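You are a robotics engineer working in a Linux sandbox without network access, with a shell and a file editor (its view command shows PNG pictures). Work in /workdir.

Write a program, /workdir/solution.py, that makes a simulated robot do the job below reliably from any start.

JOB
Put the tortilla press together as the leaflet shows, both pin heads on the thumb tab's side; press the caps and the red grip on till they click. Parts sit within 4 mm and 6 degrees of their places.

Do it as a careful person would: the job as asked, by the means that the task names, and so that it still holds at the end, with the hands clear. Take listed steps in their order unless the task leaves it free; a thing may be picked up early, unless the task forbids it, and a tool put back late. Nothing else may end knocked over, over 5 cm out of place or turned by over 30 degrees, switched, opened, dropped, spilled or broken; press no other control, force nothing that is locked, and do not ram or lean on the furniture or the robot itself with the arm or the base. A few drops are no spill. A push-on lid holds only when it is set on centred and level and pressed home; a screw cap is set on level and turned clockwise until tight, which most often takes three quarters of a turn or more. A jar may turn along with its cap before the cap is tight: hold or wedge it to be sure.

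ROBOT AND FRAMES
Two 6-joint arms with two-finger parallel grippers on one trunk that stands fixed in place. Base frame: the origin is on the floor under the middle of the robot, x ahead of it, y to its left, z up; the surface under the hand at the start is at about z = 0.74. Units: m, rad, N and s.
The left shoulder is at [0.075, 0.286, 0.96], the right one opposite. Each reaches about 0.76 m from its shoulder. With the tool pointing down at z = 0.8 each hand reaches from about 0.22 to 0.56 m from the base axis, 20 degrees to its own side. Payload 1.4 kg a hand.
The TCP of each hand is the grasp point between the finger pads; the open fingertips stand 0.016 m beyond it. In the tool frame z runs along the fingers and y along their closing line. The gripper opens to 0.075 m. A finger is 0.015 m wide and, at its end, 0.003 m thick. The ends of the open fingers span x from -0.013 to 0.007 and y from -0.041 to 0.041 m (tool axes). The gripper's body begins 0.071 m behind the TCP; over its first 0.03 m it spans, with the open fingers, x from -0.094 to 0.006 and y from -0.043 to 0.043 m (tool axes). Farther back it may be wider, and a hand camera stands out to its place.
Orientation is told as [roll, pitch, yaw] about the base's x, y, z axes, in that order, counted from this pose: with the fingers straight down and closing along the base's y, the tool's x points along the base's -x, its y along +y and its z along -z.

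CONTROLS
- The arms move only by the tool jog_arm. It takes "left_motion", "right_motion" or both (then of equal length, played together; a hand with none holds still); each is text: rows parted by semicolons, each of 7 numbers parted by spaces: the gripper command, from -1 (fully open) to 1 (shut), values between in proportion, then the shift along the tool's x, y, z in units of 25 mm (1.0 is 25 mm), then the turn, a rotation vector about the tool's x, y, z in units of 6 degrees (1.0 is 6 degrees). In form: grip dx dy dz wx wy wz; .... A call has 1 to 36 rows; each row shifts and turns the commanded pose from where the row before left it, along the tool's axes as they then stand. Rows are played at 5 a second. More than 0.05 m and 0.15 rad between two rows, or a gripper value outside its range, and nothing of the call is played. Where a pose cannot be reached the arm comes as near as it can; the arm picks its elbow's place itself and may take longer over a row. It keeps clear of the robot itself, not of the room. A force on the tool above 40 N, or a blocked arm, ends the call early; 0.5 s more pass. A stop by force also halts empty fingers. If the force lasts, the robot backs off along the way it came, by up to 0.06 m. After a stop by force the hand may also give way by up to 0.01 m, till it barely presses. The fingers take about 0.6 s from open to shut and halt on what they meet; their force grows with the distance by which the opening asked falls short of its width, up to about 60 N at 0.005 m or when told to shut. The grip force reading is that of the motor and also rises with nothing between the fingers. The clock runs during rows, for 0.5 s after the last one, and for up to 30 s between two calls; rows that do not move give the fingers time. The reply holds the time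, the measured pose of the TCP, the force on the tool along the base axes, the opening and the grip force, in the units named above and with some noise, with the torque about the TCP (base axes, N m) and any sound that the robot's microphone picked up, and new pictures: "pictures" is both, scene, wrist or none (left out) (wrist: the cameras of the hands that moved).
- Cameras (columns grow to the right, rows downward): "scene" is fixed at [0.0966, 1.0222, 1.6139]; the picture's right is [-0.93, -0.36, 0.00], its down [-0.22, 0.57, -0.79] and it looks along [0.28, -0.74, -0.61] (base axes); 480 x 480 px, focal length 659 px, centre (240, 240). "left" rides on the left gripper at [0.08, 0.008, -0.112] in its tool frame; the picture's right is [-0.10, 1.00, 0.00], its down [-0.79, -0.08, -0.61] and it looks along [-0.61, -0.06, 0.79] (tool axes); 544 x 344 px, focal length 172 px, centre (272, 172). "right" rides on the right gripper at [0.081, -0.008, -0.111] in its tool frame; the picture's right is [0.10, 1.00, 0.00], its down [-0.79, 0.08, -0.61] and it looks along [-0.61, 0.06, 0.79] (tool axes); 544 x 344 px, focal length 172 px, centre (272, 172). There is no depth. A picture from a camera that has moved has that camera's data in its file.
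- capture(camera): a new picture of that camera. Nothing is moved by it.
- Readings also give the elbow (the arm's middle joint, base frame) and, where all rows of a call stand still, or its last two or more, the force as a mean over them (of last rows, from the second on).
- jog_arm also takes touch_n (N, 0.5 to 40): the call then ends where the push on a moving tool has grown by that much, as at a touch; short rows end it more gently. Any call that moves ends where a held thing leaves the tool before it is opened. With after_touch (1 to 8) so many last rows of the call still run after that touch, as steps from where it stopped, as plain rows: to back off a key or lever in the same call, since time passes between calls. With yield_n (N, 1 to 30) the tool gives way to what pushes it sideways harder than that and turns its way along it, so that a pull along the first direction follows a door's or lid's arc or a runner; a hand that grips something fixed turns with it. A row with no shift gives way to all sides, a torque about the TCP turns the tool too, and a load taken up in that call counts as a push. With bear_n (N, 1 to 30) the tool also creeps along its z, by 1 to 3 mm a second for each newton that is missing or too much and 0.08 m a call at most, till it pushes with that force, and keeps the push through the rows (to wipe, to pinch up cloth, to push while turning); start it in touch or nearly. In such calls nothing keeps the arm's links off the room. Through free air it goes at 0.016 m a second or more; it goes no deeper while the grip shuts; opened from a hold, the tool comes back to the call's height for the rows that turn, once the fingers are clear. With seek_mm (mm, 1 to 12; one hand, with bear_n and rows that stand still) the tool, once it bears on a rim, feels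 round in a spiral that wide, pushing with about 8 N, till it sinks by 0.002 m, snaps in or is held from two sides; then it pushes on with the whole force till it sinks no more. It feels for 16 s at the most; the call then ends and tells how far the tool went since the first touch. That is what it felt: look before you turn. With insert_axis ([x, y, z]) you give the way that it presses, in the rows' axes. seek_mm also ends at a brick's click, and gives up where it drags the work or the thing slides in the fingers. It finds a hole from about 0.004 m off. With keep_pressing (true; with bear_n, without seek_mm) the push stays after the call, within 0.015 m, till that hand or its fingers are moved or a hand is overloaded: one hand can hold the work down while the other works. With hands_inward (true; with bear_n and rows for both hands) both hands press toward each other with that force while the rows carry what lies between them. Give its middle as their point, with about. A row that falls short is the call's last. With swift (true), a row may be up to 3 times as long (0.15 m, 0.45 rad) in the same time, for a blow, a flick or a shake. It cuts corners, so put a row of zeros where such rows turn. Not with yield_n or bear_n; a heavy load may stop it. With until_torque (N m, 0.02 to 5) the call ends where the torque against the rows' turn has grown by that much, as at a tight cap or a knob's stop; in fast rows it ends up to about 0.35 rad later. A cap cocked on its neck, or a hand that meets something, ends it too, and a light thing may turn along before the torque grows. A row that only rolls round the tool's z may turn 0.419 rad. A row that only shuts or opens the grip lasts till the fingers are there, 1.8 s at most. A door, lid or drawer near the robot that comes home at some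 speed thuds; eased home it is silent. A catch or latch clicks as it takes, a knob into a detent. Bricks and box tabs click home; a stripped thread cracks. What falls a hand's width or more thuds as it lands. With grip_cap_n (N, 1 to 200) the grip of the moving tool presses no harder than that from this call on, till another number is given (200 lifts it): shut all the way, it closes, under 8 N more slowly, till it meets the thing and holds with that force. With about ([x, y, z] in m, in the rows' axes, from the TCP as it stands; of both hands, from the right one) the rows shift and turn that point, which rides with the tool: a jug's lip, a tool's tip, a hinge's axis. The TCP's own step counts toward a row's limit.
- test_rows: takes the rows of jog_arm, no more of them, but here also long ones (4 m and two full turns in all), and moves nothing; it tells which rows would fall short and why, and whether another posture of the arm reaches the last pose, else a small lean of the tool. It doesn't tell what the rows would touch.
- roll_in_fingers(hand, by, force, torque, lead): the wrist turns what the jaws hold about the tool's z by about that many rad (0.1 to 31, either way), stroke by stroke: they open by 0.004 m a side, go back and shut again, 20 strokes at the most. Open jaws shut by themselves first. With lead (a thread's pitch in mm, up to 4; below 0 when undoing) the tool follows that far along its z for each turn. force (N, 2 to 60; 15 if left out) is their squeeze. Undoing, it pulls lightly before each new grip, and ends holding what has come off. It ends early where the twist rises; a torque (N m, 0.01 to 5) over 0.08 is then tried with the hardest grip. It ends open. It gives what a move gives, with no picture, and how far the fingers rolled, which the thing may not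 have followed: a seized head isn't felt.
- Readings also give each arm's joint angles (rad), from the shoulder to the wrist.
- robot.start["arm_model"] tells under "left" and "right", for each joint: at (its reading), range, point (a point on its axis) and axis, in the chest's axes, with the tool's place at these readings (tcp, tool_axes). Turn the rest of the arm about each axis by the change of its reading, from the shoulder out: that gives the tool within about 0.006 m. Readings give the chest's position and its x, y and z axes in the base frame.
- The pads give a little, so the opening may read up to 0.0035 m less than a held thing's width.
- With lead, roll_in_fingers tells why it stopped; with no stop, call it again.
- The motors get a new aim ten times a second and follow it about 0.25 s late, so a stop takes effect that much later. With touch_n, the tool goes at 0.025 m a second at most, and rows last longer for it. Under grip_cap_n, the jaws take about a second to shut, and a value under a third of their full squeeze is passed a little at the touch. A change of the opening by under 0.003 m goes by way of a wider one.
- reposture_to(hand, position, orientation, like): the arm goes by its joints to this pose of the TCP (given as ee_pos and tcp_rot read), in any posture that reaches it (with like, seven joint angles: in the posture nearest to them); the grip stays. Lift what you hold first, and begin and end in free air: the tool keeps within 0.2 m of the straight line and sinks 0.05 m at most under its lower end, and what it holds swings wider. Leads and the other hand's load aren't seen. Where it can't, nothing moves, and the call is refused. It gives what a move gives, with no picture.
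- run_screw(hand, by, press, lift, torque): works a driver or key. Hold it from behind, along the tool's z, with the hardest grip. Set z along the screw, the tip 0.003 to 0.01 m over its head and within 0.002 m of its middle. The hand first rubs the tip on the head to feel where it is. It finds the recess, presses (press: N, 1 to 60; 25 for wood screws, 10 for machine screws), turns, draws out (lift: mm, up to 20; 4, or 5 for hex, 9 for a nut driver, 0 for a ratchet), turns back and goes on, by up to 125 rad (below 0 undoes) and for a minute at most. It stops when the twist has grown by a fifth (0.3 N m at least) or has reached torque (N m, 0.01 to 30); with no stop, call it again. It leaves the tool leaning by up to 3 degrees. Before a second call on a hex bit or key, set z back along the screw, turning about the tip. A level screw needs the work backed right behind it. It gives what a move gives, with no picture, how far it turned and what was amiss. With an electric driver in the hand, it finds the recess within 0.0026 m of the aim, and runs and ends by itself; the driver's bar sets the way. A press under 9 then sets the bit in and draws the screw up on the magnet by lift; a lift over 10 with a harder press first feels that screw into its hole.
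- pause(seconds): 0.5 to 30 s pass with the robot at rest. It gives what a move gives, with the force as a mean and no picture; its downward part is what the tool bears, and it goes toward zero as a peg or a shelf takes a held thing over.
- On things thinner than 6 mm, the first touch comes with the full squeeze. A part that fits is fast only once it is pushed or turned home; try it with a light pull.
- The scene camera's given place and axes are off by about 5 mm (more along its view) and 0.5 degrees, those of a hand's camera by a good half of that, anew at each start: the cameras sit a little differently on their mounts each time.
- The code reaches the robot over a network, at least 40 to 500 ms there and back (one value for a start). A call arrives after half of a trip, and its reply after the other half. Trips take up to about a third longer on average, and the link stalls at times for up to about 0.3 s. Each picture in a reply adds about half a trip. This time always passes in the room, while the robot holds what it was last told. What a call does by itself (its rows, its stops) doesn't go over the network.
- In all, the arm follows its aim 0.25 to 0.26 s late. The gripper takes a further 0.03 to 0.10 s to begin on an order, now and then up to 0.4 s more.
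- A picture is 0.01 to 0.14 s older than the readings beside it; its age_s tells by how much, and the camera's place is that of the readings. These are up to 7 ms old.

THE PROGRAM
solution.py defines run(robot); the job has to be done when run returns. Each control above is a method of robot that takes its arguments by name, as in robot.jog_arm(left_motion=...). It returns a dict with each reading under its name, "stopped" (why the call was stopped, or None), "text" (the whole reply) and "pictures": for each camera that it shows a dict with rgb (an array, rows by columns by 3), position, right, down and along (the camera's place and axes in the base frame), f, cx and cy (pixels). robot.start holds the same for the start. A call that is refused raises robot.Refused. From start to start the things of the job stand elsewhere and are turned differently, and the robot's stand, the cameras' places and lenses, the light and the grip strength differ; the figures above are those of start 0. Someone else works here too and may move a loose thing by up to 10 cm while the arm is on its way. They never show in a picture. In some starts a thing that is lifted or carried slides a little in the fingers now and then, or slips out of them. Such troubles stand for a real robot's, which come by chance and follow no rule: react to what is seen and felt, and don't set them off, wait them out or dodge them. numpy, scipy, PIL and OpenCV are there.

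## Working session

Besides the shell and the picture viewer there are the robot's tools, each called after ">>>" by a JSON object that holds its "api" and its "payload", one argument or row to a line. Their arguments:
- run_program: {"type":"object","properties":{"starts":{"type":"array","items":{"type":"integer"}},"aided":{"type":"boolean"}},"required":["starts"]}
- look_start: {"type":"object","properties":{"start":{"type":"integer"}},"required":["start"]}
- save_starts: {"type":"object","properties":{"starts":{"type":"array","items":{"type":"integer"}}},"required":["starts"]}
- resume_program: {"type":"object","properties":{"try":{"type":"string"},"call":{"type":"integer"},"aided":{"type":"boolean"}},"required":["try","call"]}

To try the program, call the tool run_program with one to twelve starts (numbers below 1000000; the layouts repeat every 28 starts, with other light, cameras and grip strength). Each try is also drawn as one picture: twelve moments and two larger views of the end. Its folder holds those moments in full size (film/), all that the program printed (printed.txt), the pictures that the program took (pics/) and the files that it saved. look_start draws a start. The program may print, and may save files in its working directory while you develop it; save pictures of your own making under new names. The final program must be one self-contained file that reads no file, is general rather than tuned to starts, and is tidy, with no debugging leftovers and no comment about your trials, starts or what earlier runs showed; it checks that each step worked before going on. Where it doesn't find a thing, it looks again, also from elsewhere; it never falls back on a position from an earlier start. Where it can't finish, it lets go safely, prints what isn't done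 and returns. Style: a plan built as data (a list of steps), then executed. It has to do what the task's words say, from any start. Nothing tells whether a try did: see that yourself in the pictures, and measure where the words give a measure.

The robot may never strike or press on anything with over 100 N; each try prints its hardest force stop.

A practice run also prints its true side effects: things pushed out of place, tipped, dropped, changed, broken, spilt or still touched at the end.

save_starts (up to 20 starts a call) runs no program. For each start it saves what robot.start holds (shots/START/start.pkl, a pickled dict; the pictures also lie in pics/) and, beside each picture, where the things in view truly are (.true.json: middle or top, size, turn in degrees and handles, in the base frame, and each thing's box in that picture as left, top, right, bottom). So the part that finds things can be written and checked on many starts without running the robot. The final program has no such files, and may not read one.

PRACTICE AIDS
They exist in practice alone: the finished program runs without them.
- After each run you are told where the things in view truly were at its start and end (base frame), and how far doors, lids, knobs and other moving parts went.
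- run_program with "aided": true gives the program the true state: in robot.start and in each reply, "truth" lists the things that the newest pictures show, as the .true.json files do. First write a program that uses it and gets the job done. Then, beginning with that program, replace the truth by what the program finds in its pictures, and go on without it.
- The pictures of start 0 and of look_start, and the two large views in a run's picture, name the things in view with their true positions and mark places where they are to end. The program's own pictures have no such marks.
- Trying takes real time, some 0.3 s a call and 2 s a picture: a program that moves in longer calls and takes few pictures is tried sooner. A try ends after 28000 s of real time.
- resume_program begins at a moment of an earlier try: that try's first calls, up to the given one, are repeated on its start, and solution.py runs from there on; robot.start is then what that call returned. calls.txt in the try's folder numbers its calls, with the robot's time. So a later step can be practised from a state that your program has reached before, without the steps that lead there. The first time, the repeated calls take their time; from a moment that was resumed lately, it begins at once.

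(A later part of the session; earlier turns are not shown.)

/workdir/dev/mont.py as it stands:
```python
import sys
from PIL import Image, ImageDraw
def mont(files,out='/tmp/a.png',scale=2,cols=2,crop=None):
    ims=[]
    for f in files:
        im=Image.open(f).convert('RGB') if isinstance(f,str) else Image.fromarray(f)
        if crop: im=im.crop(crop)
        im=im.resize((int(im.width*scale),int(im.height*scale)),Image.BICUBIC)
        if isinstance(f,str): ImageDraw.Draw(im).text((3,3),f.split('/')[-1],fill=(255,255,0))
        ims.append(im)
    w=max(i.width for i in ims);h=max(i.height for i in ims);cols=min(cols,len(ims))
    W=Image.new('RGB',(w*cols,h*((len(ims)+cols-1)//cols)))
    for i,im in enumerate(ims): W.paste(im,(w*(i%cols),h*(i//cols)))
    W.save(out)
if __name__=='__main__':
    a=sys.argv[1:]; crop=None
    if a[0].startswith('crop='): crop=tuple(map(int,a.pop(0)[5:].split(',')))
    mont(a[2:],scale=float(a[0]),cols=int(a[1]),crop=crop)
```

```bash
cd /workdir && cat src/p4_job.py | sed -n 1,340p
```

```text
# ---------------------------------------------------------------- the press

THINGS = {"base": "base", "lid": "lid", "lever": "lever", "far pin": "pin", "near pin": "pin",
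          "far cap": "cap", "near cap": "cap", "grip": "grip"}

# How each kind of part rests over the table: as it is laid out, and after a fall.
LAID_OUT = {"base": mm(), "lid": mm(z=15.5), "lever": mm(z=27), "pin": mm(z=16.7), "cap": mm(z=17), "grip": mm(z=19)}
FALLEN = {kind: [mm(z=z) @ LAID_OUT[kind] for z in (-4, 16)] for kind in ("pin", "cap", "grip")}
FALLEN["lid"] = [mm(z=z) for z in (8, 28, 48)]
FALLEN["lever"] = [mm(z=z) for z in (14, 27, 50)] + [mm(z=z) @ degrees(y=4) @ degrees(x=roll) for z in (25, 55) for roll in (-90, 90)]

# Where each part ends, in the base's frame.
PLACES = {"lid": mm(0.3, 0, 20.1), "lever": mm(PIVOT[0], 0, PIVOT[1]),
          "grip": mm(PIVOT[0] + 140.2, 0, PIVOT[1] - 0.4) @ degrees(z=-90) @ degrees(y=20)}
for end, (hole_x, hole_z) in (("far", HINGE), ("near", PIVOT)):
    PLACES[end + " pin"], PLACES[end + " cap"] = mm(hole_x, -EAR_OUT - 12, hole_z), mm(hole_x, EAR_OUT + 2.3, hole_z)

# How a small part goes on: the sense along its y, its leading point, and how far (mm) before its place it meets.
Way = namedtuple("Way", "sense point depth")
WAYS = {"pin": Way(1, (0, 87 * MM, 0), 75), "cap": Way(-1, (0, 0, 0), 9), "grip": Way(-1, (0, 0, 0), 54.2)}

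# A knuckle: the middle of its underside and its hole (in the part's frame), how deep it lies in the fork, at
# which x it comes down (the lid's has to clear a stop), and from where the right hand watches.
Knuckle = namedtuple("Knuckle", "foot hole depth x view")
KNUCKLES = {"lid": Knuckle(mm(97, 0, 0), mm(97.2, 0, 9.9), 24.6, -2, tool_at(140, -140, 80, 0, -20, 0)),
            "lever": Knuckle(mm(0, 0, -11), mm(), 25.8, 0, tool_at(85, -121, 72, 15, 0, 32))}

Misfit = namedtuple("Misfit", "x y z roll pitch yaw")  # mm and degrees
Place = namedtuple("Place", "pose spread parent")

# From where the left hand watches a part that the right hand puts on.
VIEWS = {"far pin": tool_at(72, 68, 85, 2, -50, 0), "near pin": tool_at(50, -53, 101, 0, -55, -90),
         "grip": tool_at(140, 90, 85, 0, -45, -90)}

# A grasp: the hand, its poses on the level part and the angles by which it may lean round a round part (the
# first in reach are taken), the opening before and with the part (mm), and the part's weight (N).
Grasp = namedtuple("Grasp", "hand poses leans opening width weight")
GRASPS = {
    "base": Grasp("left", [tool_at(-97, 0, 64, 0, pitch, 0) for pitch in (-8, -14, -22, -30)], [0], 75, 61.5, 0),
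    "base's low fork": Grasp("left", [tool_at(98, 0, 38, 0, -10, 0)], [0], 75, 61.5, 0),
    "base's lever": Grasp("left", [tool_at(-32, 0, 66, 0, pitch, 0) for pitch in (-12, -25)], [0], 36, 15, 0),
    "lid": Grasp("left", [tool_at(8, 0, 27, 0, pitch, 0) for pitch in (-15, -20, -25, -5, -32)], [0], 36, 15.5, 5.5),
    "lever": Grasp("left", [tool_at(65, 0, 9.5, 0, pitch, 0) for pitch in (-12, -18, -2, -23)], [0], 36, 15, 1.7),
    "pin": Grasp("right", [tool_at(0, 27, 0, 0, -25, 90) @ mm(z=-10)], [0, 8, 16, 24], 26, 7, 0),
    "cap": Grasp("right", [tool_at(0, 7.5, 0, 0, pitch, 0) @ mm(z=pitch / 16 - 8.8) for pitch in (-20, -28, -36, -44)], [0], 32, 15, 0),
    "cap's sides": Grasp("left", [tool_at(0, 19, 12.5, 0, -33, -90)], [0], 32, 17, 0),
    "grip": Grasp("right", [tool_at(0, 10, 0, 0, -20, 90) @ mm(z=-12.4)], [10, 14, 17, 20, 24, 28, 33], 31, 21, 0),
}

FINGERTIPS = np.array([0, 0, 16 * MM])
ON_PIN_HEAD = tool_at(0, -17, 6, 0, -42, 90)
BAR_AXIS, LEVER_TIP = mm(z=-2.45), mm(194.4, 0, -1.2)  # in the lever's frame
HAND_OVER = mm(25, 45, 36.4)  # between two ribs of the lid, where a cap cannot roll away
WORK_X, WORK_Y = 0.345, 0.055  # with the base here, and no farther to a side, both hands reach every hole
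PARKED = {hand: tool_at(300, 430 * SIDE[hand], 930, 0, -15, 0) for hand in HANDS}
LOOKOUTS = [(460, 220), (440, 60), (300, 150), (420, 380), (290, 350)]  # x, and y to the hand's side

ON_TABLE = spread_of(4, 4, 0.2, 0.05, 0.05, 2)
ON_BOARD = spread_of(3, 3, 0.4, 0.2, 0.2, 4)
ON_LID = spread_of(3, 3, 0.3, 0.1, 0, 4)
ANYHOW = spread_of(3, 3, 5, 3, 3, 4)
TUMBLED = spread_of(3, 3, 8, 7, 7, 4)
IN_FINGERS = spread_of(1.5, 0, 1.5, 0, 2.5, 0)  # in the tool's axes
ACROSS_FINGERS = spread_of(0, 0.5, 0, 0.25, 0, 0.25)
IN_FORK = spread_of(1.5, 0.8, 0.5, 0.4, 0.4, 1.2)
ON_AXIS = spread_of(0.3, 1.5, 0.3, 0.4, 0, 0.4)
ON_PIVOT = spread_of(0.2, 0.5, 0.2, 0.2, 0.2, 1)


def other(hand):
    return HANDS[hand == "left"]


def short_of(name, way):
    """A small part's pose in the base's frame, so many mm before its place."""
    return PLACES[name] @ mm(y=-WAYS[THINGS[name]].sense * way)


class Job(Rig):
    """The steps of the job. Each one begins from whatever state an earlier attempt has left."""

    def __init__(self, robot):
        super().__init__(robot, THINGS)
        self.done, self.berth = set(), 0
        self.ways_out, self.last_places, self.taken_from = {}, {}, {}

    # ---- what is known

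    def on_base(self, T):
        return self.world.pose("base") @ T

    def holder(self, name):
        return next((hand for hand, hold in self.held.items() if hold.name == name), None)

    def is_on_base(self, name):
        return self.world.frames[name].known and self.world.frames[name].parent == "base"

    def side_up(self, name):
        """1 or -1 where a part lies, or was taken up, with its left or its right side on top; else 0."""
        hand = self.holder(name)
        return round((-0.7 if hand else 0.7) * self.world.pose(name, hand)[2, 1]) if name in KNUCKLES else 0

    def is_on_lid(self, name):
        """Whether a cap lies where one hand leaves it for the other."""
        return THINGS[name] == "cap" and norm(self.world.pose(name, "base")[:3, 3] - HAND_OVER[:3, 3]) < 0.04

    def holds_cap_by_sides(self, hand):
        """Held so, a cap may tilt in the fingers without that showing."""
        return hand == "left" and THINGS[self.held[hand].name] == "cap"

    def carrying(self, name, T):
        """The pose of the hand that holds a part at a pose in the base's frame."""
        return self.on_base(T) @ inv(self.world.pose(name, self.holder(name)))

    def way_left(self, name):
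        """How many mm a small part still has to go."""
        return -WAYS[THINGS[name]].sense * (inv(PLACES[name]) @ self.world.pose(name, "base"))[1, 3] / MM

    def misfit(self, name):
        """How a knuckle's hole lies off its place in the fork."""
        hole = KNUCKLES[name].hole
        return Misfit(*twist_of(inv(PLACES[name] @ hole) @ self.world.pose(name, "base") @ hole) / np.repeat([MM, DEG], 3))

    def swing(self, name):
        """The move that takes the grip to where the lever's play in its fork has put its tip; none for other parts."""
        if name != "grip":
            return np.eye(4)
        return mm(y=np.clip((self.world.pose("lever", "base") @ LEVER_TIP)[1, 3] / MM, -4, 4))

    def hole_in_hand(self, name):
        return (self.world.pose(name, "left") @ KNUCKLES[name].hole)[:3, 3]

    def base_astray(self):
        """How far (mm) the base is from where both hands reach all of it; a degree counts as 2.6 mm."""
        T = self.world.pose("base")
        return norm([T[0, 3] - WORK_X, max(0, abs(T[1, 3]) - WORK_Y), 0.15 * heading(T)]) / MM

    def check_base(self):
        if self.base_astray() > 45:
            self.done.discard("base")
            raise Trouble("the base has been moved")

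    # ---- finding

    def forget(self, name):
        frame = self.world.frames[name]
        self.last_places[name] = Place(self.world.pose(name), frame.freedom, frame.parent)
        frame.known = False

    def picture_from_above(self, hand):
        picture = self.picture(hand)
        if self.arms[hand].gap > 0.07:
            self.calibrate(picture)
        self.world.fit([picture], THINGS)
        return picture

    def find_laid_out(self, picture, name, turn_by):
        scope = Scope(np.eye(4), np.inf, turn_by * DEG)
        self.world.find(picture, name, [LAID_OUT[THINGS[name]]], scope, ON_TABLE if name == "base" else ON_BOARD)

    def search(self, picture, name):
        """Looks for a part where it lay last, then as it is laid out, then as it may have fallen."""
        world, kind, last = self.world, THINGS[name], self.last_places.get(name)
        if last and (last.parent == "base" or last.parent is None and name not in KNUCKLES):
            world.confirm(picture, name, *last)
        if not world.knows(name) and (kind == "base" or not last):
            self.find_laid_out(picture, name, 84)
        if not world.knows(name) and kind != "base":
            way, spread = (0.2, TUMBLED) if name in KNUCKLES and last else (np.inf, ANYHOW)
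            scope = Scope(last.pose if last else np.eye(4), way, np.pi if kind == "pin" else 84 * DEG)
            world.find(picture, name, FALLEN[kind], scope, spread)

    def locate(self, name):
        """Looks for a part whose place is not known, from one lookout after the other."""
        if self.world.knows(name):
            return
        near = self.last_places[name].pose if name in self.last_places else mm(520, 200 * SIDE[GRASPS[THINGS[name]].hand])
        near = apply(near, self.world.frames[name].shape.middle) / MM
        lookouts = [(hand, tool_at(x, y * SIDE[hand], 960, 0, -10, 0)) for x, y in LOOKOUTS for hand in HANDS]
        lookouts += [(hand, tool_at(max(290, near[0] - 30), near[1] + y, 915, 0, -10, 0)) for y in (50, -50) for hand in HANDS
                     if SIDE[hand] * (near[1] + y) > -50]
        lookouts.sort(key=lambda item: norm(item[1][:2, 3] - near[:2] * MM + [0.03, 0]) + (item[0] in self.held))
        for hand, lookout in lookouts:
            if self.can_stand(hand, lookout, 45):
                self.park(other(hand))
                self.travel(hand, lookout)
                if hand not in self.held:
                    self.open_to(hand, 75)
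                self.search(self.picture_from_above(hand), name)
                if self.world.knows(name):
                    self.park(hand)
                    return
        self.last_places.pop(name, None)
        raise Trouble(f"the {name} is not to be found")

    def survey(self):
        """Finds the parts as they are laid out. The pin that lies nearer goes first, as it is in the way."""
        world, (x, y) = self.world, LOOKOUTS[0]
        for hand in sorted(HANDS, key=lambda hand: -SIDE[hand] * world.pose(hand)[1, 3]):
            self.reposture(hand, tool_at(x, y * SIDE[hand], 960, 0, -10, 0))
        for hand in HANDS:
            picture = self.picture_from_above(hand)
            for name, kind in THINGS.items():
                if not world.knows(name) and (name == "base" or GRASPS[kind].hand == hand):
                    self.find_laid_out(picture, name, 30)
        if world.knows("near pin") and world.middle("near pin")[0] < world.middle("far pin")[0]:
            world.frames["near pin"], world.frames["far pin"] = world.frames["far pin"], world.frames["near pin"]

    # ---- taking and leaving

    def park(self, hand):
        if self.miss(hand, PARKED[hand]) > 60:
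            self.travel(hand, PARKED[hand])
            if hand not in self.held:
                self.reposture(hand, PARKED[hand])

    def watch_from(self, hand, view, *names):
        """Brings a hand that has nothing else to do to where its camera sees the work on the base."""
        views = self.drawn_in(hand, self.on_base(mm(y=SIDE[hand] * self.berth) @ view), 0.07)
        self.open_to(hand, 0)
        self.travel(hand, next((T for T in views if self.can_stand(hand, T, 50)), views[0]))
        self.look([hand], "base", *names)
        self.check_base()

    def grasp(self, name, grasp):
        """Shuts the fingers on a part where it lies."""
        hand, world = grasp.hand, self.world
        self.locate(name)
        for bend, hold, lean in product((55, 42), grasp.poses, [degrees(y=-angle) for angle in grasp.leans]):
            if all(self.can_stand(hand, mm(z=z) @ world.pose(name) @ lean @ hold, bend) for z in (0, 70)):
                break
        else:
            self.forget(name)
            raise Trouble(f"the {name} is out of reach")

        def target(height):
            return lambda: mm(z=height) @ world.pose(name) @ lean @ hold

        def look():
            self.look([hand], *([name, "base"] if self.is_on_lid(name) else [name]))

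        self.travel(hand, target(70)())
        self.open_to(hand, grasp.opening)
        world.loosen(name, world.frames[name].freedom)
        look()
        self.steer(hand, target(35 if name == "base" else 24), look, 3.5, rounds=2)
        if self.steer(hand, target(0), look, 3 if name == "base" else 1.7, step=6, rounds=2) > 6:
            raise Trouble(f"the fingers do not get round the {name}")
        before = world.pose(hand)
        self.open_to(hand, 0)
        before = between(before, world.pose(hand), 0.5)
        if abs(self.arms[hand].gap / MM - grasp.width) > 3.5:
            self.open_to(hand, grasp.opening)
            raise Trouble(f"the {name} is not between the fingers")
        if not self.is_on_base(name):
            self.taken_from.setdefault(name, world.pose(name) @ lean)
        # The flat fingers centre the part and turn it into their plane; within that plane it stays as it lay.
        in_hand = twist(twist_of(inv(before) @ target(0)()) * [1, 0, 1, 0, 1, 0]) @ inv(hold)
        at_pads = adjoint(inv(in_hand) @ mm(z=10))
        at_pads[4] *= THINGS[name] not in WAYS
        world.put(name, world.pose(hand) @ in_hand, at_pads @ IN_FINGERS, hand)
        world.loosen(name, at_pads @ ACROSS_FINGERS)
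        self.held[hand] = Hold(name, self.arms[hand].gap, in_hand)
        self.relax(hand)

    def bear(self, hand, weight):
        """Lets a relaxed hand take up so much (N) of the weight of what it holds."""
        arm = self.arms[hand]
        arm.weight, arm.weight_point = weight, apply(inv(self.world.pose(hand)), self.world.middle(self.held[hand].name))
        self.lean(hand, weight * UP, arm.weight_point)

    def pick(self, name, grasp):
        """Takes a part up, unless it is in that hand already."""
        hand, world = grasp.hand, self.world
        if self.holder(name) == hand:
            return
        self.grasp(name, grasp)
        if grasp.weight:
            self.bear(hand, grasp.weight)
        self.glide(hand, mm(z=60) @ world.pose(hand), step=8)
        world.loosen(name, 0.6 * world.frames[name].freedom)
        self.look([hand], name)

    def release(self, name, T, spread, parent=None):
        """Lets go of a part, which is taken to lie at this pose from then on."""
        hand = self.holder(name)
        self.relax(hand)
        gap = self.held.pop(hand).gap
        self.world.put(name, T, spread, parent)
        self.open_to(hand, min(75, max(34, gap / MM + 19)))

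    def place_to_leave(self, name):
        """Where a held part was first taken from; one that lay on its side goes there half way upright."""
        hand, place = self.holder(name), self.taken_from[name]
        if not self.side_up(name):
            return place
        places = [levelled(place) @ mm(x, y, 14) @ degrees(x=45 * self.side_up(name)) for x in (0, -20, -40) for y in (0, 120)]
        return next((T for T in places if self.can_stand(hand, T @ inv(self.world.pose(name, hand)), 50)), places[-1])

    def put_back(self, hand):
        """Lays down what a hand holds; the base stays where it stands."""
        world, name = self.world, self.held[hand].name
        if name == "base":
            T = world.pose(name)
            self.release(name, shift(z=TABLE - T[2, 3]) @ levelled(T), ON_TABLE)
            world.loosen(name, 1.5 * ON_TABLE)
            world.loosen(hand, World.HAND_SPREAD)
        else:
            place, spread = (self.on_base(HAND_OVER), ON_LID) if self.holds_cap_by_sides(hand) else (self.place_to_leave(name), ANYHOW)
            self.park(other(hand))
            goal = place @ inv(world.pose(name, hand))
            self.travel(hand, mm(z=30) @ goal)
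            self.glide(hand, mm(z=-2) @ goal, step=4)
            self.trim(hand, mm(z=-2) @ goal, 3, nudges=3)
            self.release(name, levelled(place), spread)
            self.ways_out[hand] = -0.04 * goal[:3, 2]
            if name in KNUCKLES:
                self.forget(name)
        self.withdraw(hand)

    def withdraw(self, hand):
        """Takes a hand back along the way that it came in, and up."""
        if hand in self.ways_out:
            out = shift(*self.ways_out.pop(hand)) @ self.world.pose(hand)
            for push in (2, 7):
                if self.miss(hand, out) > 10:
                    self.glide(hand, out, step=6, push=push)
        self.rise(hand)

    def bring(self, name, T, look, tolerance, point=(0, 0, 0), **options):
        """Steers a held part to a pose in the base's frame, minding this point of it most."""
        hand = self.holder(name)
        return self.steer(hand, lambda: self.carrying(name, T), look, tolerance,
                          apply(self.world.pose(name, hand), point), **options)

    def feed_part(self, name, end, enough, hands):
        """Lines a held small part up before its hole or shaft, and slides it on till `end` mm are left."""
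        hand, way, world = self.holder(name), WAYS[THINGS[name]], self.world
```

```bash
cd /workdir && cat src/p4_job.py | sed -n 340,680p; cat src/p5_run.py
```

```text
        hand, way, world = self.holder(name), WAYS[THINGS[name]], self.world

        def look():
            self.look(hands, name, "base")

        def look_in_touch():
            world.loosen(name, 0.15 * world.frames[name].freedom)
            world.loosen("base", 0.1 * ON_TABLE)
            if name == "grip":
                world.loosen("lever", 0.25 * ON_PIVOT)
            look()

        def line(left):
            return self.carrying(name, short_of(name, left))

        def line_to_mouth(left):
            return self.carrying(name, self.swing(name) @ short_of(name, left))

        world.loosen(name, 0.6 * world.frames[name].freedom)
        look()
        self.bring(name, self.swing(name) @ short_of(name, way.depth + 11), look, 1.8, way.point, step=6, rounds=2)
        self.ways_out[hand] = (self.on_base(short_of(name, way.depth + 18)) - self.on_base(short_of(name, end)))[:3, 3]
        point = apply(world.pose(name, hand), way.point)
        self.enter(hand, line_to_mouth, point, way.depth, look_in_touch)
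        if self.way_left(name) < way.depth - 3:
            self.feed(hand, line, point, end, look_in_touch)
        if self.way_left(name) > enough:
            raise Stuck(name, self.way_left(name))

    def press_on(self, name, hands, against=None):
        """Slides a cap or the grip on and presses ever harder till it clicks; the other hand may press back as hard.

        Where no click is heard, a light pull tells whether the part is fast.
        """
        hand, clicks = self.holder(name), self.clicks
        axis = self.on_base(PLACES[name])[:3, 1] * WAYS[THINGS[name]].sense
        self.feed_part(name, 2.5, 6 if against else 10, hands)
        for _ in range(12):
            if self.clicks > clicks or max(arm.stretch() for arm in self.arms.values()) > 85:
                break
            if against:
                self.lean(against, -1.5 * axis, FINGERTIPS)
            self.lean(hand, 1.5 * axis, self.world.pose(name, hand)[:3, 3])
        self.relax(*HANDS if against else [hand])
        if self.clicks == clicks:
            self.glide(hand, shift(*-0.01 * axis) @ self.world.pose(hand), step=3, push=2)
            self.world.loosen("base", ON_TABLE)
            self.look(hands, name, "base")
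            if self.way_left(name) > 1.5:
                raise Trouble(f"the {name} does not click")
        self.release(name, self.on_base(PLACES[name]), ON_AXIS, "base")

    def check_place(self, name, hands):
        self.look(hands, name, "base")
        if self.way_left(name) > 3:
            raise Stuck(name, self.way_left(name))

    # ---- the steps

    def handle_of_base(self):
        """The tall fork, unless a pin is in it or it stands so near that the beam hides it from a hand's camera."""
        if self.is_on_base("near pin"):
            return GRASPS["base's lever"]
        too_near = self.world.pose("base")[0, 3] < WORK_X - 0.02
        return GRASPS["base's low fork" if too_near and not self.is_on_base("far pin") else "base"]

    def drag(self, name, goal):
        """Slides the base towards a goal with the hand on its side, as far as that hand may go."""
        world, start = self.world, self.world.pose(name)
        hand = "left" if start[1, 3] > 0 else "right"
        if hand in self.held:
            self.put_back(hand)
        self.park(other(hand))
        self.grasp(name, self.handle_of_base()._replace(hand=hand))
        self.look([hand], name)
        ends = [between(start, goal, share) @ inv(world.pose(name, hand)) for share in np.arange(1, 0, -0.1)]
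        end = next((T for T in ends if self.can_stand(hand, T, 40)), ends[-1])
        for _ in range(4):
            self.glide(hand, end, step=10, push=10)
            if self.miss(hand, end, world.pose(name, hand)[:3, 3]) < 10:
                break
        self.put_back(hand)
        self.look([hand], name)

    def draw_base(self, name):
        """Brings the base to where both hands reach all of it, but not right up to a board."""
        self.locate(name)
        y = self.taken_from.get(name, self.world.pose(name))[1, 3]
        goal = shift(WORK_X, np.clip(np.clip(0, y - 0.04, y + 0.04), -WORK_Y, WORK_Y), TABLE)
        for _ in range(4):
            if self.base_astray() < 30:
                return
            self.drag(name, goal)
        raise Trouble("the base has not come along")

    def set_upright(self, name):
        """Takes up a lever that lies on its side, and lays it down so that it falls on its underside."""
        across = BAR_AXIS @ degrees(x=-90 * self.side_up(name)) @ inv(BAR_AXIS)
        self.pick(name, GRASPS[name]._replace(poses=[across @ T for T in GRASPS[name].poses]))
        self.put_back("left")
        self.locate(name)
        if self.side_up(name):
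            raise Trouble(f"the {name} stays on its side")

    def enter_fork(self, name):
        """Brings the knuckle of the lid or the lever down between the cheeks of its fork."""
        knuckle, world = KNUCKLES[name], self.world

        def place(x, y, z, roll=0):
            return PLACES[name] @ knuckle.foot @ mm(x, y, knuckle.depth + z) @ degrees(x=roll) @ inv(knuckle.foot)

        def look():
            self.look(HANDS, name, "base")

        def glide(T):
            self.glide("left", self.carrying(name, T), step=3)
            look()

        self.travel("left", self.carrying(name, place(12, 0, 42)))
        world.loosen(name, 0.6 * world.frames[name].freedom)
        look()
        self.check_base()
        self.bring(name, place(10, -3, 34, -5), look, 4.5, rounds=1)
        # The knuckle has under a millimetre to spare: rolled, one corner enters first and slides to the fork's cheek.
        self.bring(name, place(2, -5, 12, -10), look, 1.7, knuckle.hole[:3, 3], step=6)
        glide(place(1, -5, -2.6, -10))
        glide(place(0.5, 2, -3.6, -10))
        if self.misfit(name).y < 0.8:
            self.trim("left", self.carrying(name, place(0.5, 2.5, -4.5, -10)), 1.5, self.hole_in_hand(name), nudges=3)
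        glide(place(0, 2, -13))
        if self.misfit(name).z > knuckle.depth - 6:
            raise Trouble(f"the {name}'s knuckle rests on the fork")

    def line_up(self, name):
        """Lowers a knuckle in its fork till the part rests, and slides it till the holes are in line."""
        knuckle, world = KNUCKLES[name], self.world

        def look():
            world.catch_up()
            world.assume((adjoint(inv(knuckle.hole)) @ world.relative_sway(name, "base"))[1], self.misfit(name).y * MM, 0.6 * MM)
            self.look(HANDS, name, "base")
            return self.misfit(name)

        def place(x, y, z, roll=0.0, pitch=0.0):
            return self.carrying(name, PLACES[name] @ knuckle.hole @ mm(x, y, z) @ degrees(roll, pitch) @ inv(knuckle.hole))

        off, point = self.misfit(name), self.hole_in_hand(name)
        for _ in range(3):
            if off.z < 3:
                break
            if off.x > knuckle.x + 2:
                self.trim("left", place(knuckle.x, 0, max(off.z, 9)), 1.2, point)
            self.glide("left", place(knuckle.x, 0, -3), step=2.5)
            off = look()
        self.relax("left")
        self.bear("left", 0.7 * GRASPS[name].weight)
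        for k in range(8):
            off = look()
            if off.z > 3 or abs(off.x) < 0.6 + 0.05 * k and abs(off.yaw) < 0.5 + 0.05 * k:
                break
            self.trim("left", place(0, off.y, off.z, off.roll, off.pitch), 0.4, point, nudges=3)

    def seat(self, name):
        """Lays the lid or the lever down with its knuckle in its fork and the holes in line."""
        knuckle, world, grasp = KNUCKLES[name], self.world, GRASPS[name]
        self.locate(name)
        if self.side_up(name):
            self.set_upright(name)
        if self.is_on_base(name) and self.misfit(name).z < 3 and abs(self.misfit(name).y) < 4:
            self.grasp(name, grasp)
        else:
            self.pick(name, grasp)
        self.watch_from("right", knuckle.view)
        if norm(self.misfit(name)[:3]) > 12:
            self.enter_fork(name)
        self.line_up(name)
        self.release(name, world.pose(name), IN_FORK, "base")
        self.withdraw("left")
        self.look(HANDS, name, "base")
        off = self.misfit(name)
        if abs(off.x) > 1.8 or abs(off.z) > 2.5 or abs(off.yaw) > 1.2:
            raise Trouble(f"the {name}'s hole is not in line with the fork's")

    def push_pin(self, pin, in_sight):
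        """Pushes a pin home with the right hand's fingertips, which stay on its head."""
        world = self.world

        def line(way):
            return self.on_base(short_of(pin, way)) @ ON_PIN_HEAD

        def look():
            self.look(HANDS, *[pin] * in_sight, "base")

        def look_in_touch():
            ahead = (inv(line(0)) @ world.pose("right"))[:3, 3] @ ON_PIN_HEAD[1, :3] / MM
            world.put(pin, self.on_base(short_of(pin, max(0, min(self.way_left(pin), -ahead)))), ON_AXIS, "base")
            world.loosen("base", 0.2 * ON_TABLE)
            look()

        self.ways_out["right"] = -0.02 * self.on_base(PLACES[pin])[:3, 1]
        self.steer("right", lambda: line(self.way_left(pin) + 6), look, 1.6, FINGERTIPS, rounds=2)
        self.feed("right", line, FINGERTIPS, -0.5, look_in_touch)
        if self.way_left(pin) > 2.5:
            raise Stuck(pin, self.way_left(pin))

    def face_pin(self, pin):
        """Brings the right hand's nearly shut fingers behind a pin's head."""
        self.open_to("right", 4)
        self.travel("right", mm(z=30) @ self.on_base(short_of(pin, self.way_left(pin) + 25)) @ ON_PIN_HEAD)
        self.world.loosen(pin, ON_AXIS)
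        self.look(["right"], pin, "base")
        self.glide("right", self.on_base(short_of(pin, self.way_left(pin) + 10)) @ ON_PIN_HEAD, step=8)
        self.look(["right"], "base")

    def fit_pin(self, pin, hinged):
        """Slides a pin half way in by its shaft, then pushes it home by its head."""
        self.locate(pin)
        if not self.is_on_base(pin):
            self.pick(pin, GRASPS["pin"])
        self.watch_from("left", VIEWS[pin], hinged)
        if self.holder(pin):
            self.travel("right", self.carrying(pin, mm(z=20) @ short_of(pin, 92)))
            try:
                self.feed_part(pin, 37, 54, HANDS)
            except Stuck as stuck:
                if stuck.way < WAYS["pin"].depth - 5:  # through the fork's cheek, but not into the knuckle
                    self.done.discard(hinged)
                raise
            self.release(pin, self.on_base(short_of(pin, self.way_left(pin))), ON_AXIS, "base")
            self.ways_out.pop("right")
            self.glide("right", self.on_base(short_of(pin, self.way_left(pin) + 14)) @ ON_PIN_HEAD, step=8)
            self.look(HANDS, pin, "base")
            self.open_to("right", 4)
        else:
            self.face_pin(pin)
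        self.push_pin(pin, in_sight=True)
        self.relax("right")
        self.withdraw("right")

    def hand_over(self, cap):
        """The right hand lays a cap on the lid, where the left hand reaches it."""
        def look():
            self.look(["right"], cap, "base")

        def place(z):
            return mm(z=z) @ HAND_OVER @ degrees(x=5)

        self.park("left")
        self.pick(cap, GRASPS["cap"])
        self.travel("right", self.carrying(cap, place(50)))
        look()
        self.check_base()
        self.bring(cap, place(12), look, 2.5, rounds=2)
        self.bring(cap, place(-0.5), look, 3, step=3, rounds=1)
        T = self.world.pose(cap, "base")
        self.release(cap, self.on_base(levelled(shift(z=HAND_OVER[2, 3] - T[2, 3]) @ T)), ON_LID)
        self.withdraw("right")
        look()

    def fit_cap(self, cap, pin):
        """The left hand presses a cap on while the right hand backs the pin's head."""
        self.locate(cap)
        if not self.is_on_base(cap):
            if self.holder(cap) != "left":
                if self.holder(cap) or not self.is_on_lid(cap):
                    self.hand_over(cap)
                self.park("right")
                self.pick(cap, GRASPS["cap's sides"])
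            self.travel("left", self.carrying(cap, mm(z=20) @ short_of(cap, 38)))
            self.look(["left"], cap, "base")
            self.check_base()
            self.face_pin(pin)
            self.push_pin(pin, in_sight=False)
            self.lean("right", 2 * self.on_base(PLACES[pin])[:3, 1], FINGERTIPS)
            self.press_on(cap, ["left"], against="right")
            for hand in HANDS:
                self.withdraw(hand)
        self.check_place(cap, ["left"])

    def fit_grip(self, grip):
        """Pushes the red grip on to the lever's round end."""
        self.locate(grip)
        if not self.is_on_base(grip):
            self.park("left")
            self.pick(grip, GRASPS[grip])
            self.world.put("lever", self.on_base(PLACES["lever"]), ON_PIVOT, "base")
            self.watch_from("left", VIEWS[grip], "lever")
            self.travel("right", self.carrying(grip, mm(z=25) @ short_of(grip, 72)))
            self.press_on(grip, HANDS)
            self.ways_out.pop("right")
            self.withdraw("right")
        self.check_place(grip, HANDS)

    def clear_hands(self):
        for hand in HANDS:
            self.park(hand)

    # ---- when something went wrong

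    def free_hands(self):
        """Brings both hands out into free air."""
        if self.holder("base"):
            self.put_back(self.holder("base"))
        self.relax(*self.ways_out)
        for hand in HANDS:
            self.withdraw(hand)

    def recover(self, trouble, start_anew):
        """Frees the hands, puts back what has to be taken anew, and looks for what was lost from sight."""
        if isinstance(trouble, Slipped):
            gap, spot = self.held.pop(trouble.hand).gap, self.world.middle(trouble.name)
            for name in KNUCKLES:  # a falling part may have knocked these over
                if self.world.knows(name) and name not in self.done and norm(self.world.middle(name) - spot) < 0.2:
                    self.forget(name)
            self.forget(trouble.name)
            self.open_to(trouble.hand, gap / MM)
            self.relax(trouble.hand)
        if isinstance(trouble, NotSeen) and not self.holder(trouble.name):
            self.forget(trouble.name)
        if isinstance(trouble, Crowded):
            hand, self.berth = other(trouble.hand), self.berth + 12
            self.glide(hand, mm(y=30 * SIDE[hand]) @ self.world.pose(hand))
        self.free_hands()
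        if isinstance(trouble, Crowded):
            self.park(other(trouble.hand))
        for hand in list(self.held):
            if start_anew or isinstance(trouble, Askew) or self.holds_cap_by_sides(hand):
                self.put_back(hand)
        for name in THINGS:
            if name in self.done and not self.world.frames[name].known:
                self.locate(name)
                if not self.is_on_base(name):
                    self.done.discard(name)

    def give_up(self, trouble):
        self.done.clear()
        self.recover(trouble, start_anew=True)
        self.clear_hands()


Step = namedtuple("Step", "name title action parts")
PLAN = [
    Step("survey", "find the parts", Job.survey, []),
    Step("base", "draw the base within reach", Job.draw_base, ["base"]),
    Step("lid", "lay the lid into the low fork", Job.seat, ["lid"]),
    Step("far pin", "push the far pin through from the thumb tab's side", Job.fit_pin, ["far pin", "lid"]),
    Step("far cap", "press the far cap on", Job.fit_cap, ["far cap", "far pin"]),
    Step("lever", "lay the lever into the tall fork", Job.seat, ["lever"]),
    Step("near pin", "push the near pin through from the thumb tab's side", Job.fit_pin, ["near pin", "lever"]),
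    Step("near cap", "press the near cap on", Job.fit_cap, ["near cap", "near pin"]),
    Step("grip", "press the red grip on", Job.fit_grip, ["grip"]),
    Step("clear", "take the hands clear", Job.clear_hands, []),
]
ATTEMPTS = 8


def steps_left(job):
    return [step for step in PLAN if step.name not in job.done]


def run(robot):
    job, step, trouble, failures = Job(robot), PLAN[0], None, Counter()
    while steps_left(job) and failures[step.name] < ATTEMPTS:
        try:
            if trouble:
                job.recover(trouble, start_anew=failures[step.name] % 3 == 0)
            step, trouble = steps_left(job)[0], None
            step.action(job, *step.parts)
            job.done.add(step.name)
        except (Trouble, robot.Refused) as error:
            trouble = error
            failures[step.name] += 1
            print(f"{step.title}: {trouble}")
    if not steps_left(job):
        print("The press is put together.")
        return
    print("Not done: " + "; ".join(step.title for step in steps_left(job)))
    try:
        job.give_up(trouble)
    except (Trouble, robot.Refused) as error:
        print(f"The hands are not clear: {error}")
```

```bash
cd /workdir && P=runs/061_start16813/pics; ls $P | sed -n '/^6[89]/,/^76/p' | grep png | tr '\n' ' '; python3 dev/mont.py 1 3 $P/678_left.png $P/683_left.png $P/722_left.png $P/728_left.png $P/735_left.png $P/742_left.png $P/747_left.png $P/753_right.png $P/766_right.png
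```

```text
682_left.png 683_left.png 722_left.png 724_left.png 726_left.png 728_left.png 732_left.png 735_left.png 742_left.png 747_left.png 753_right.png 755_right.png 757_right.png 
```

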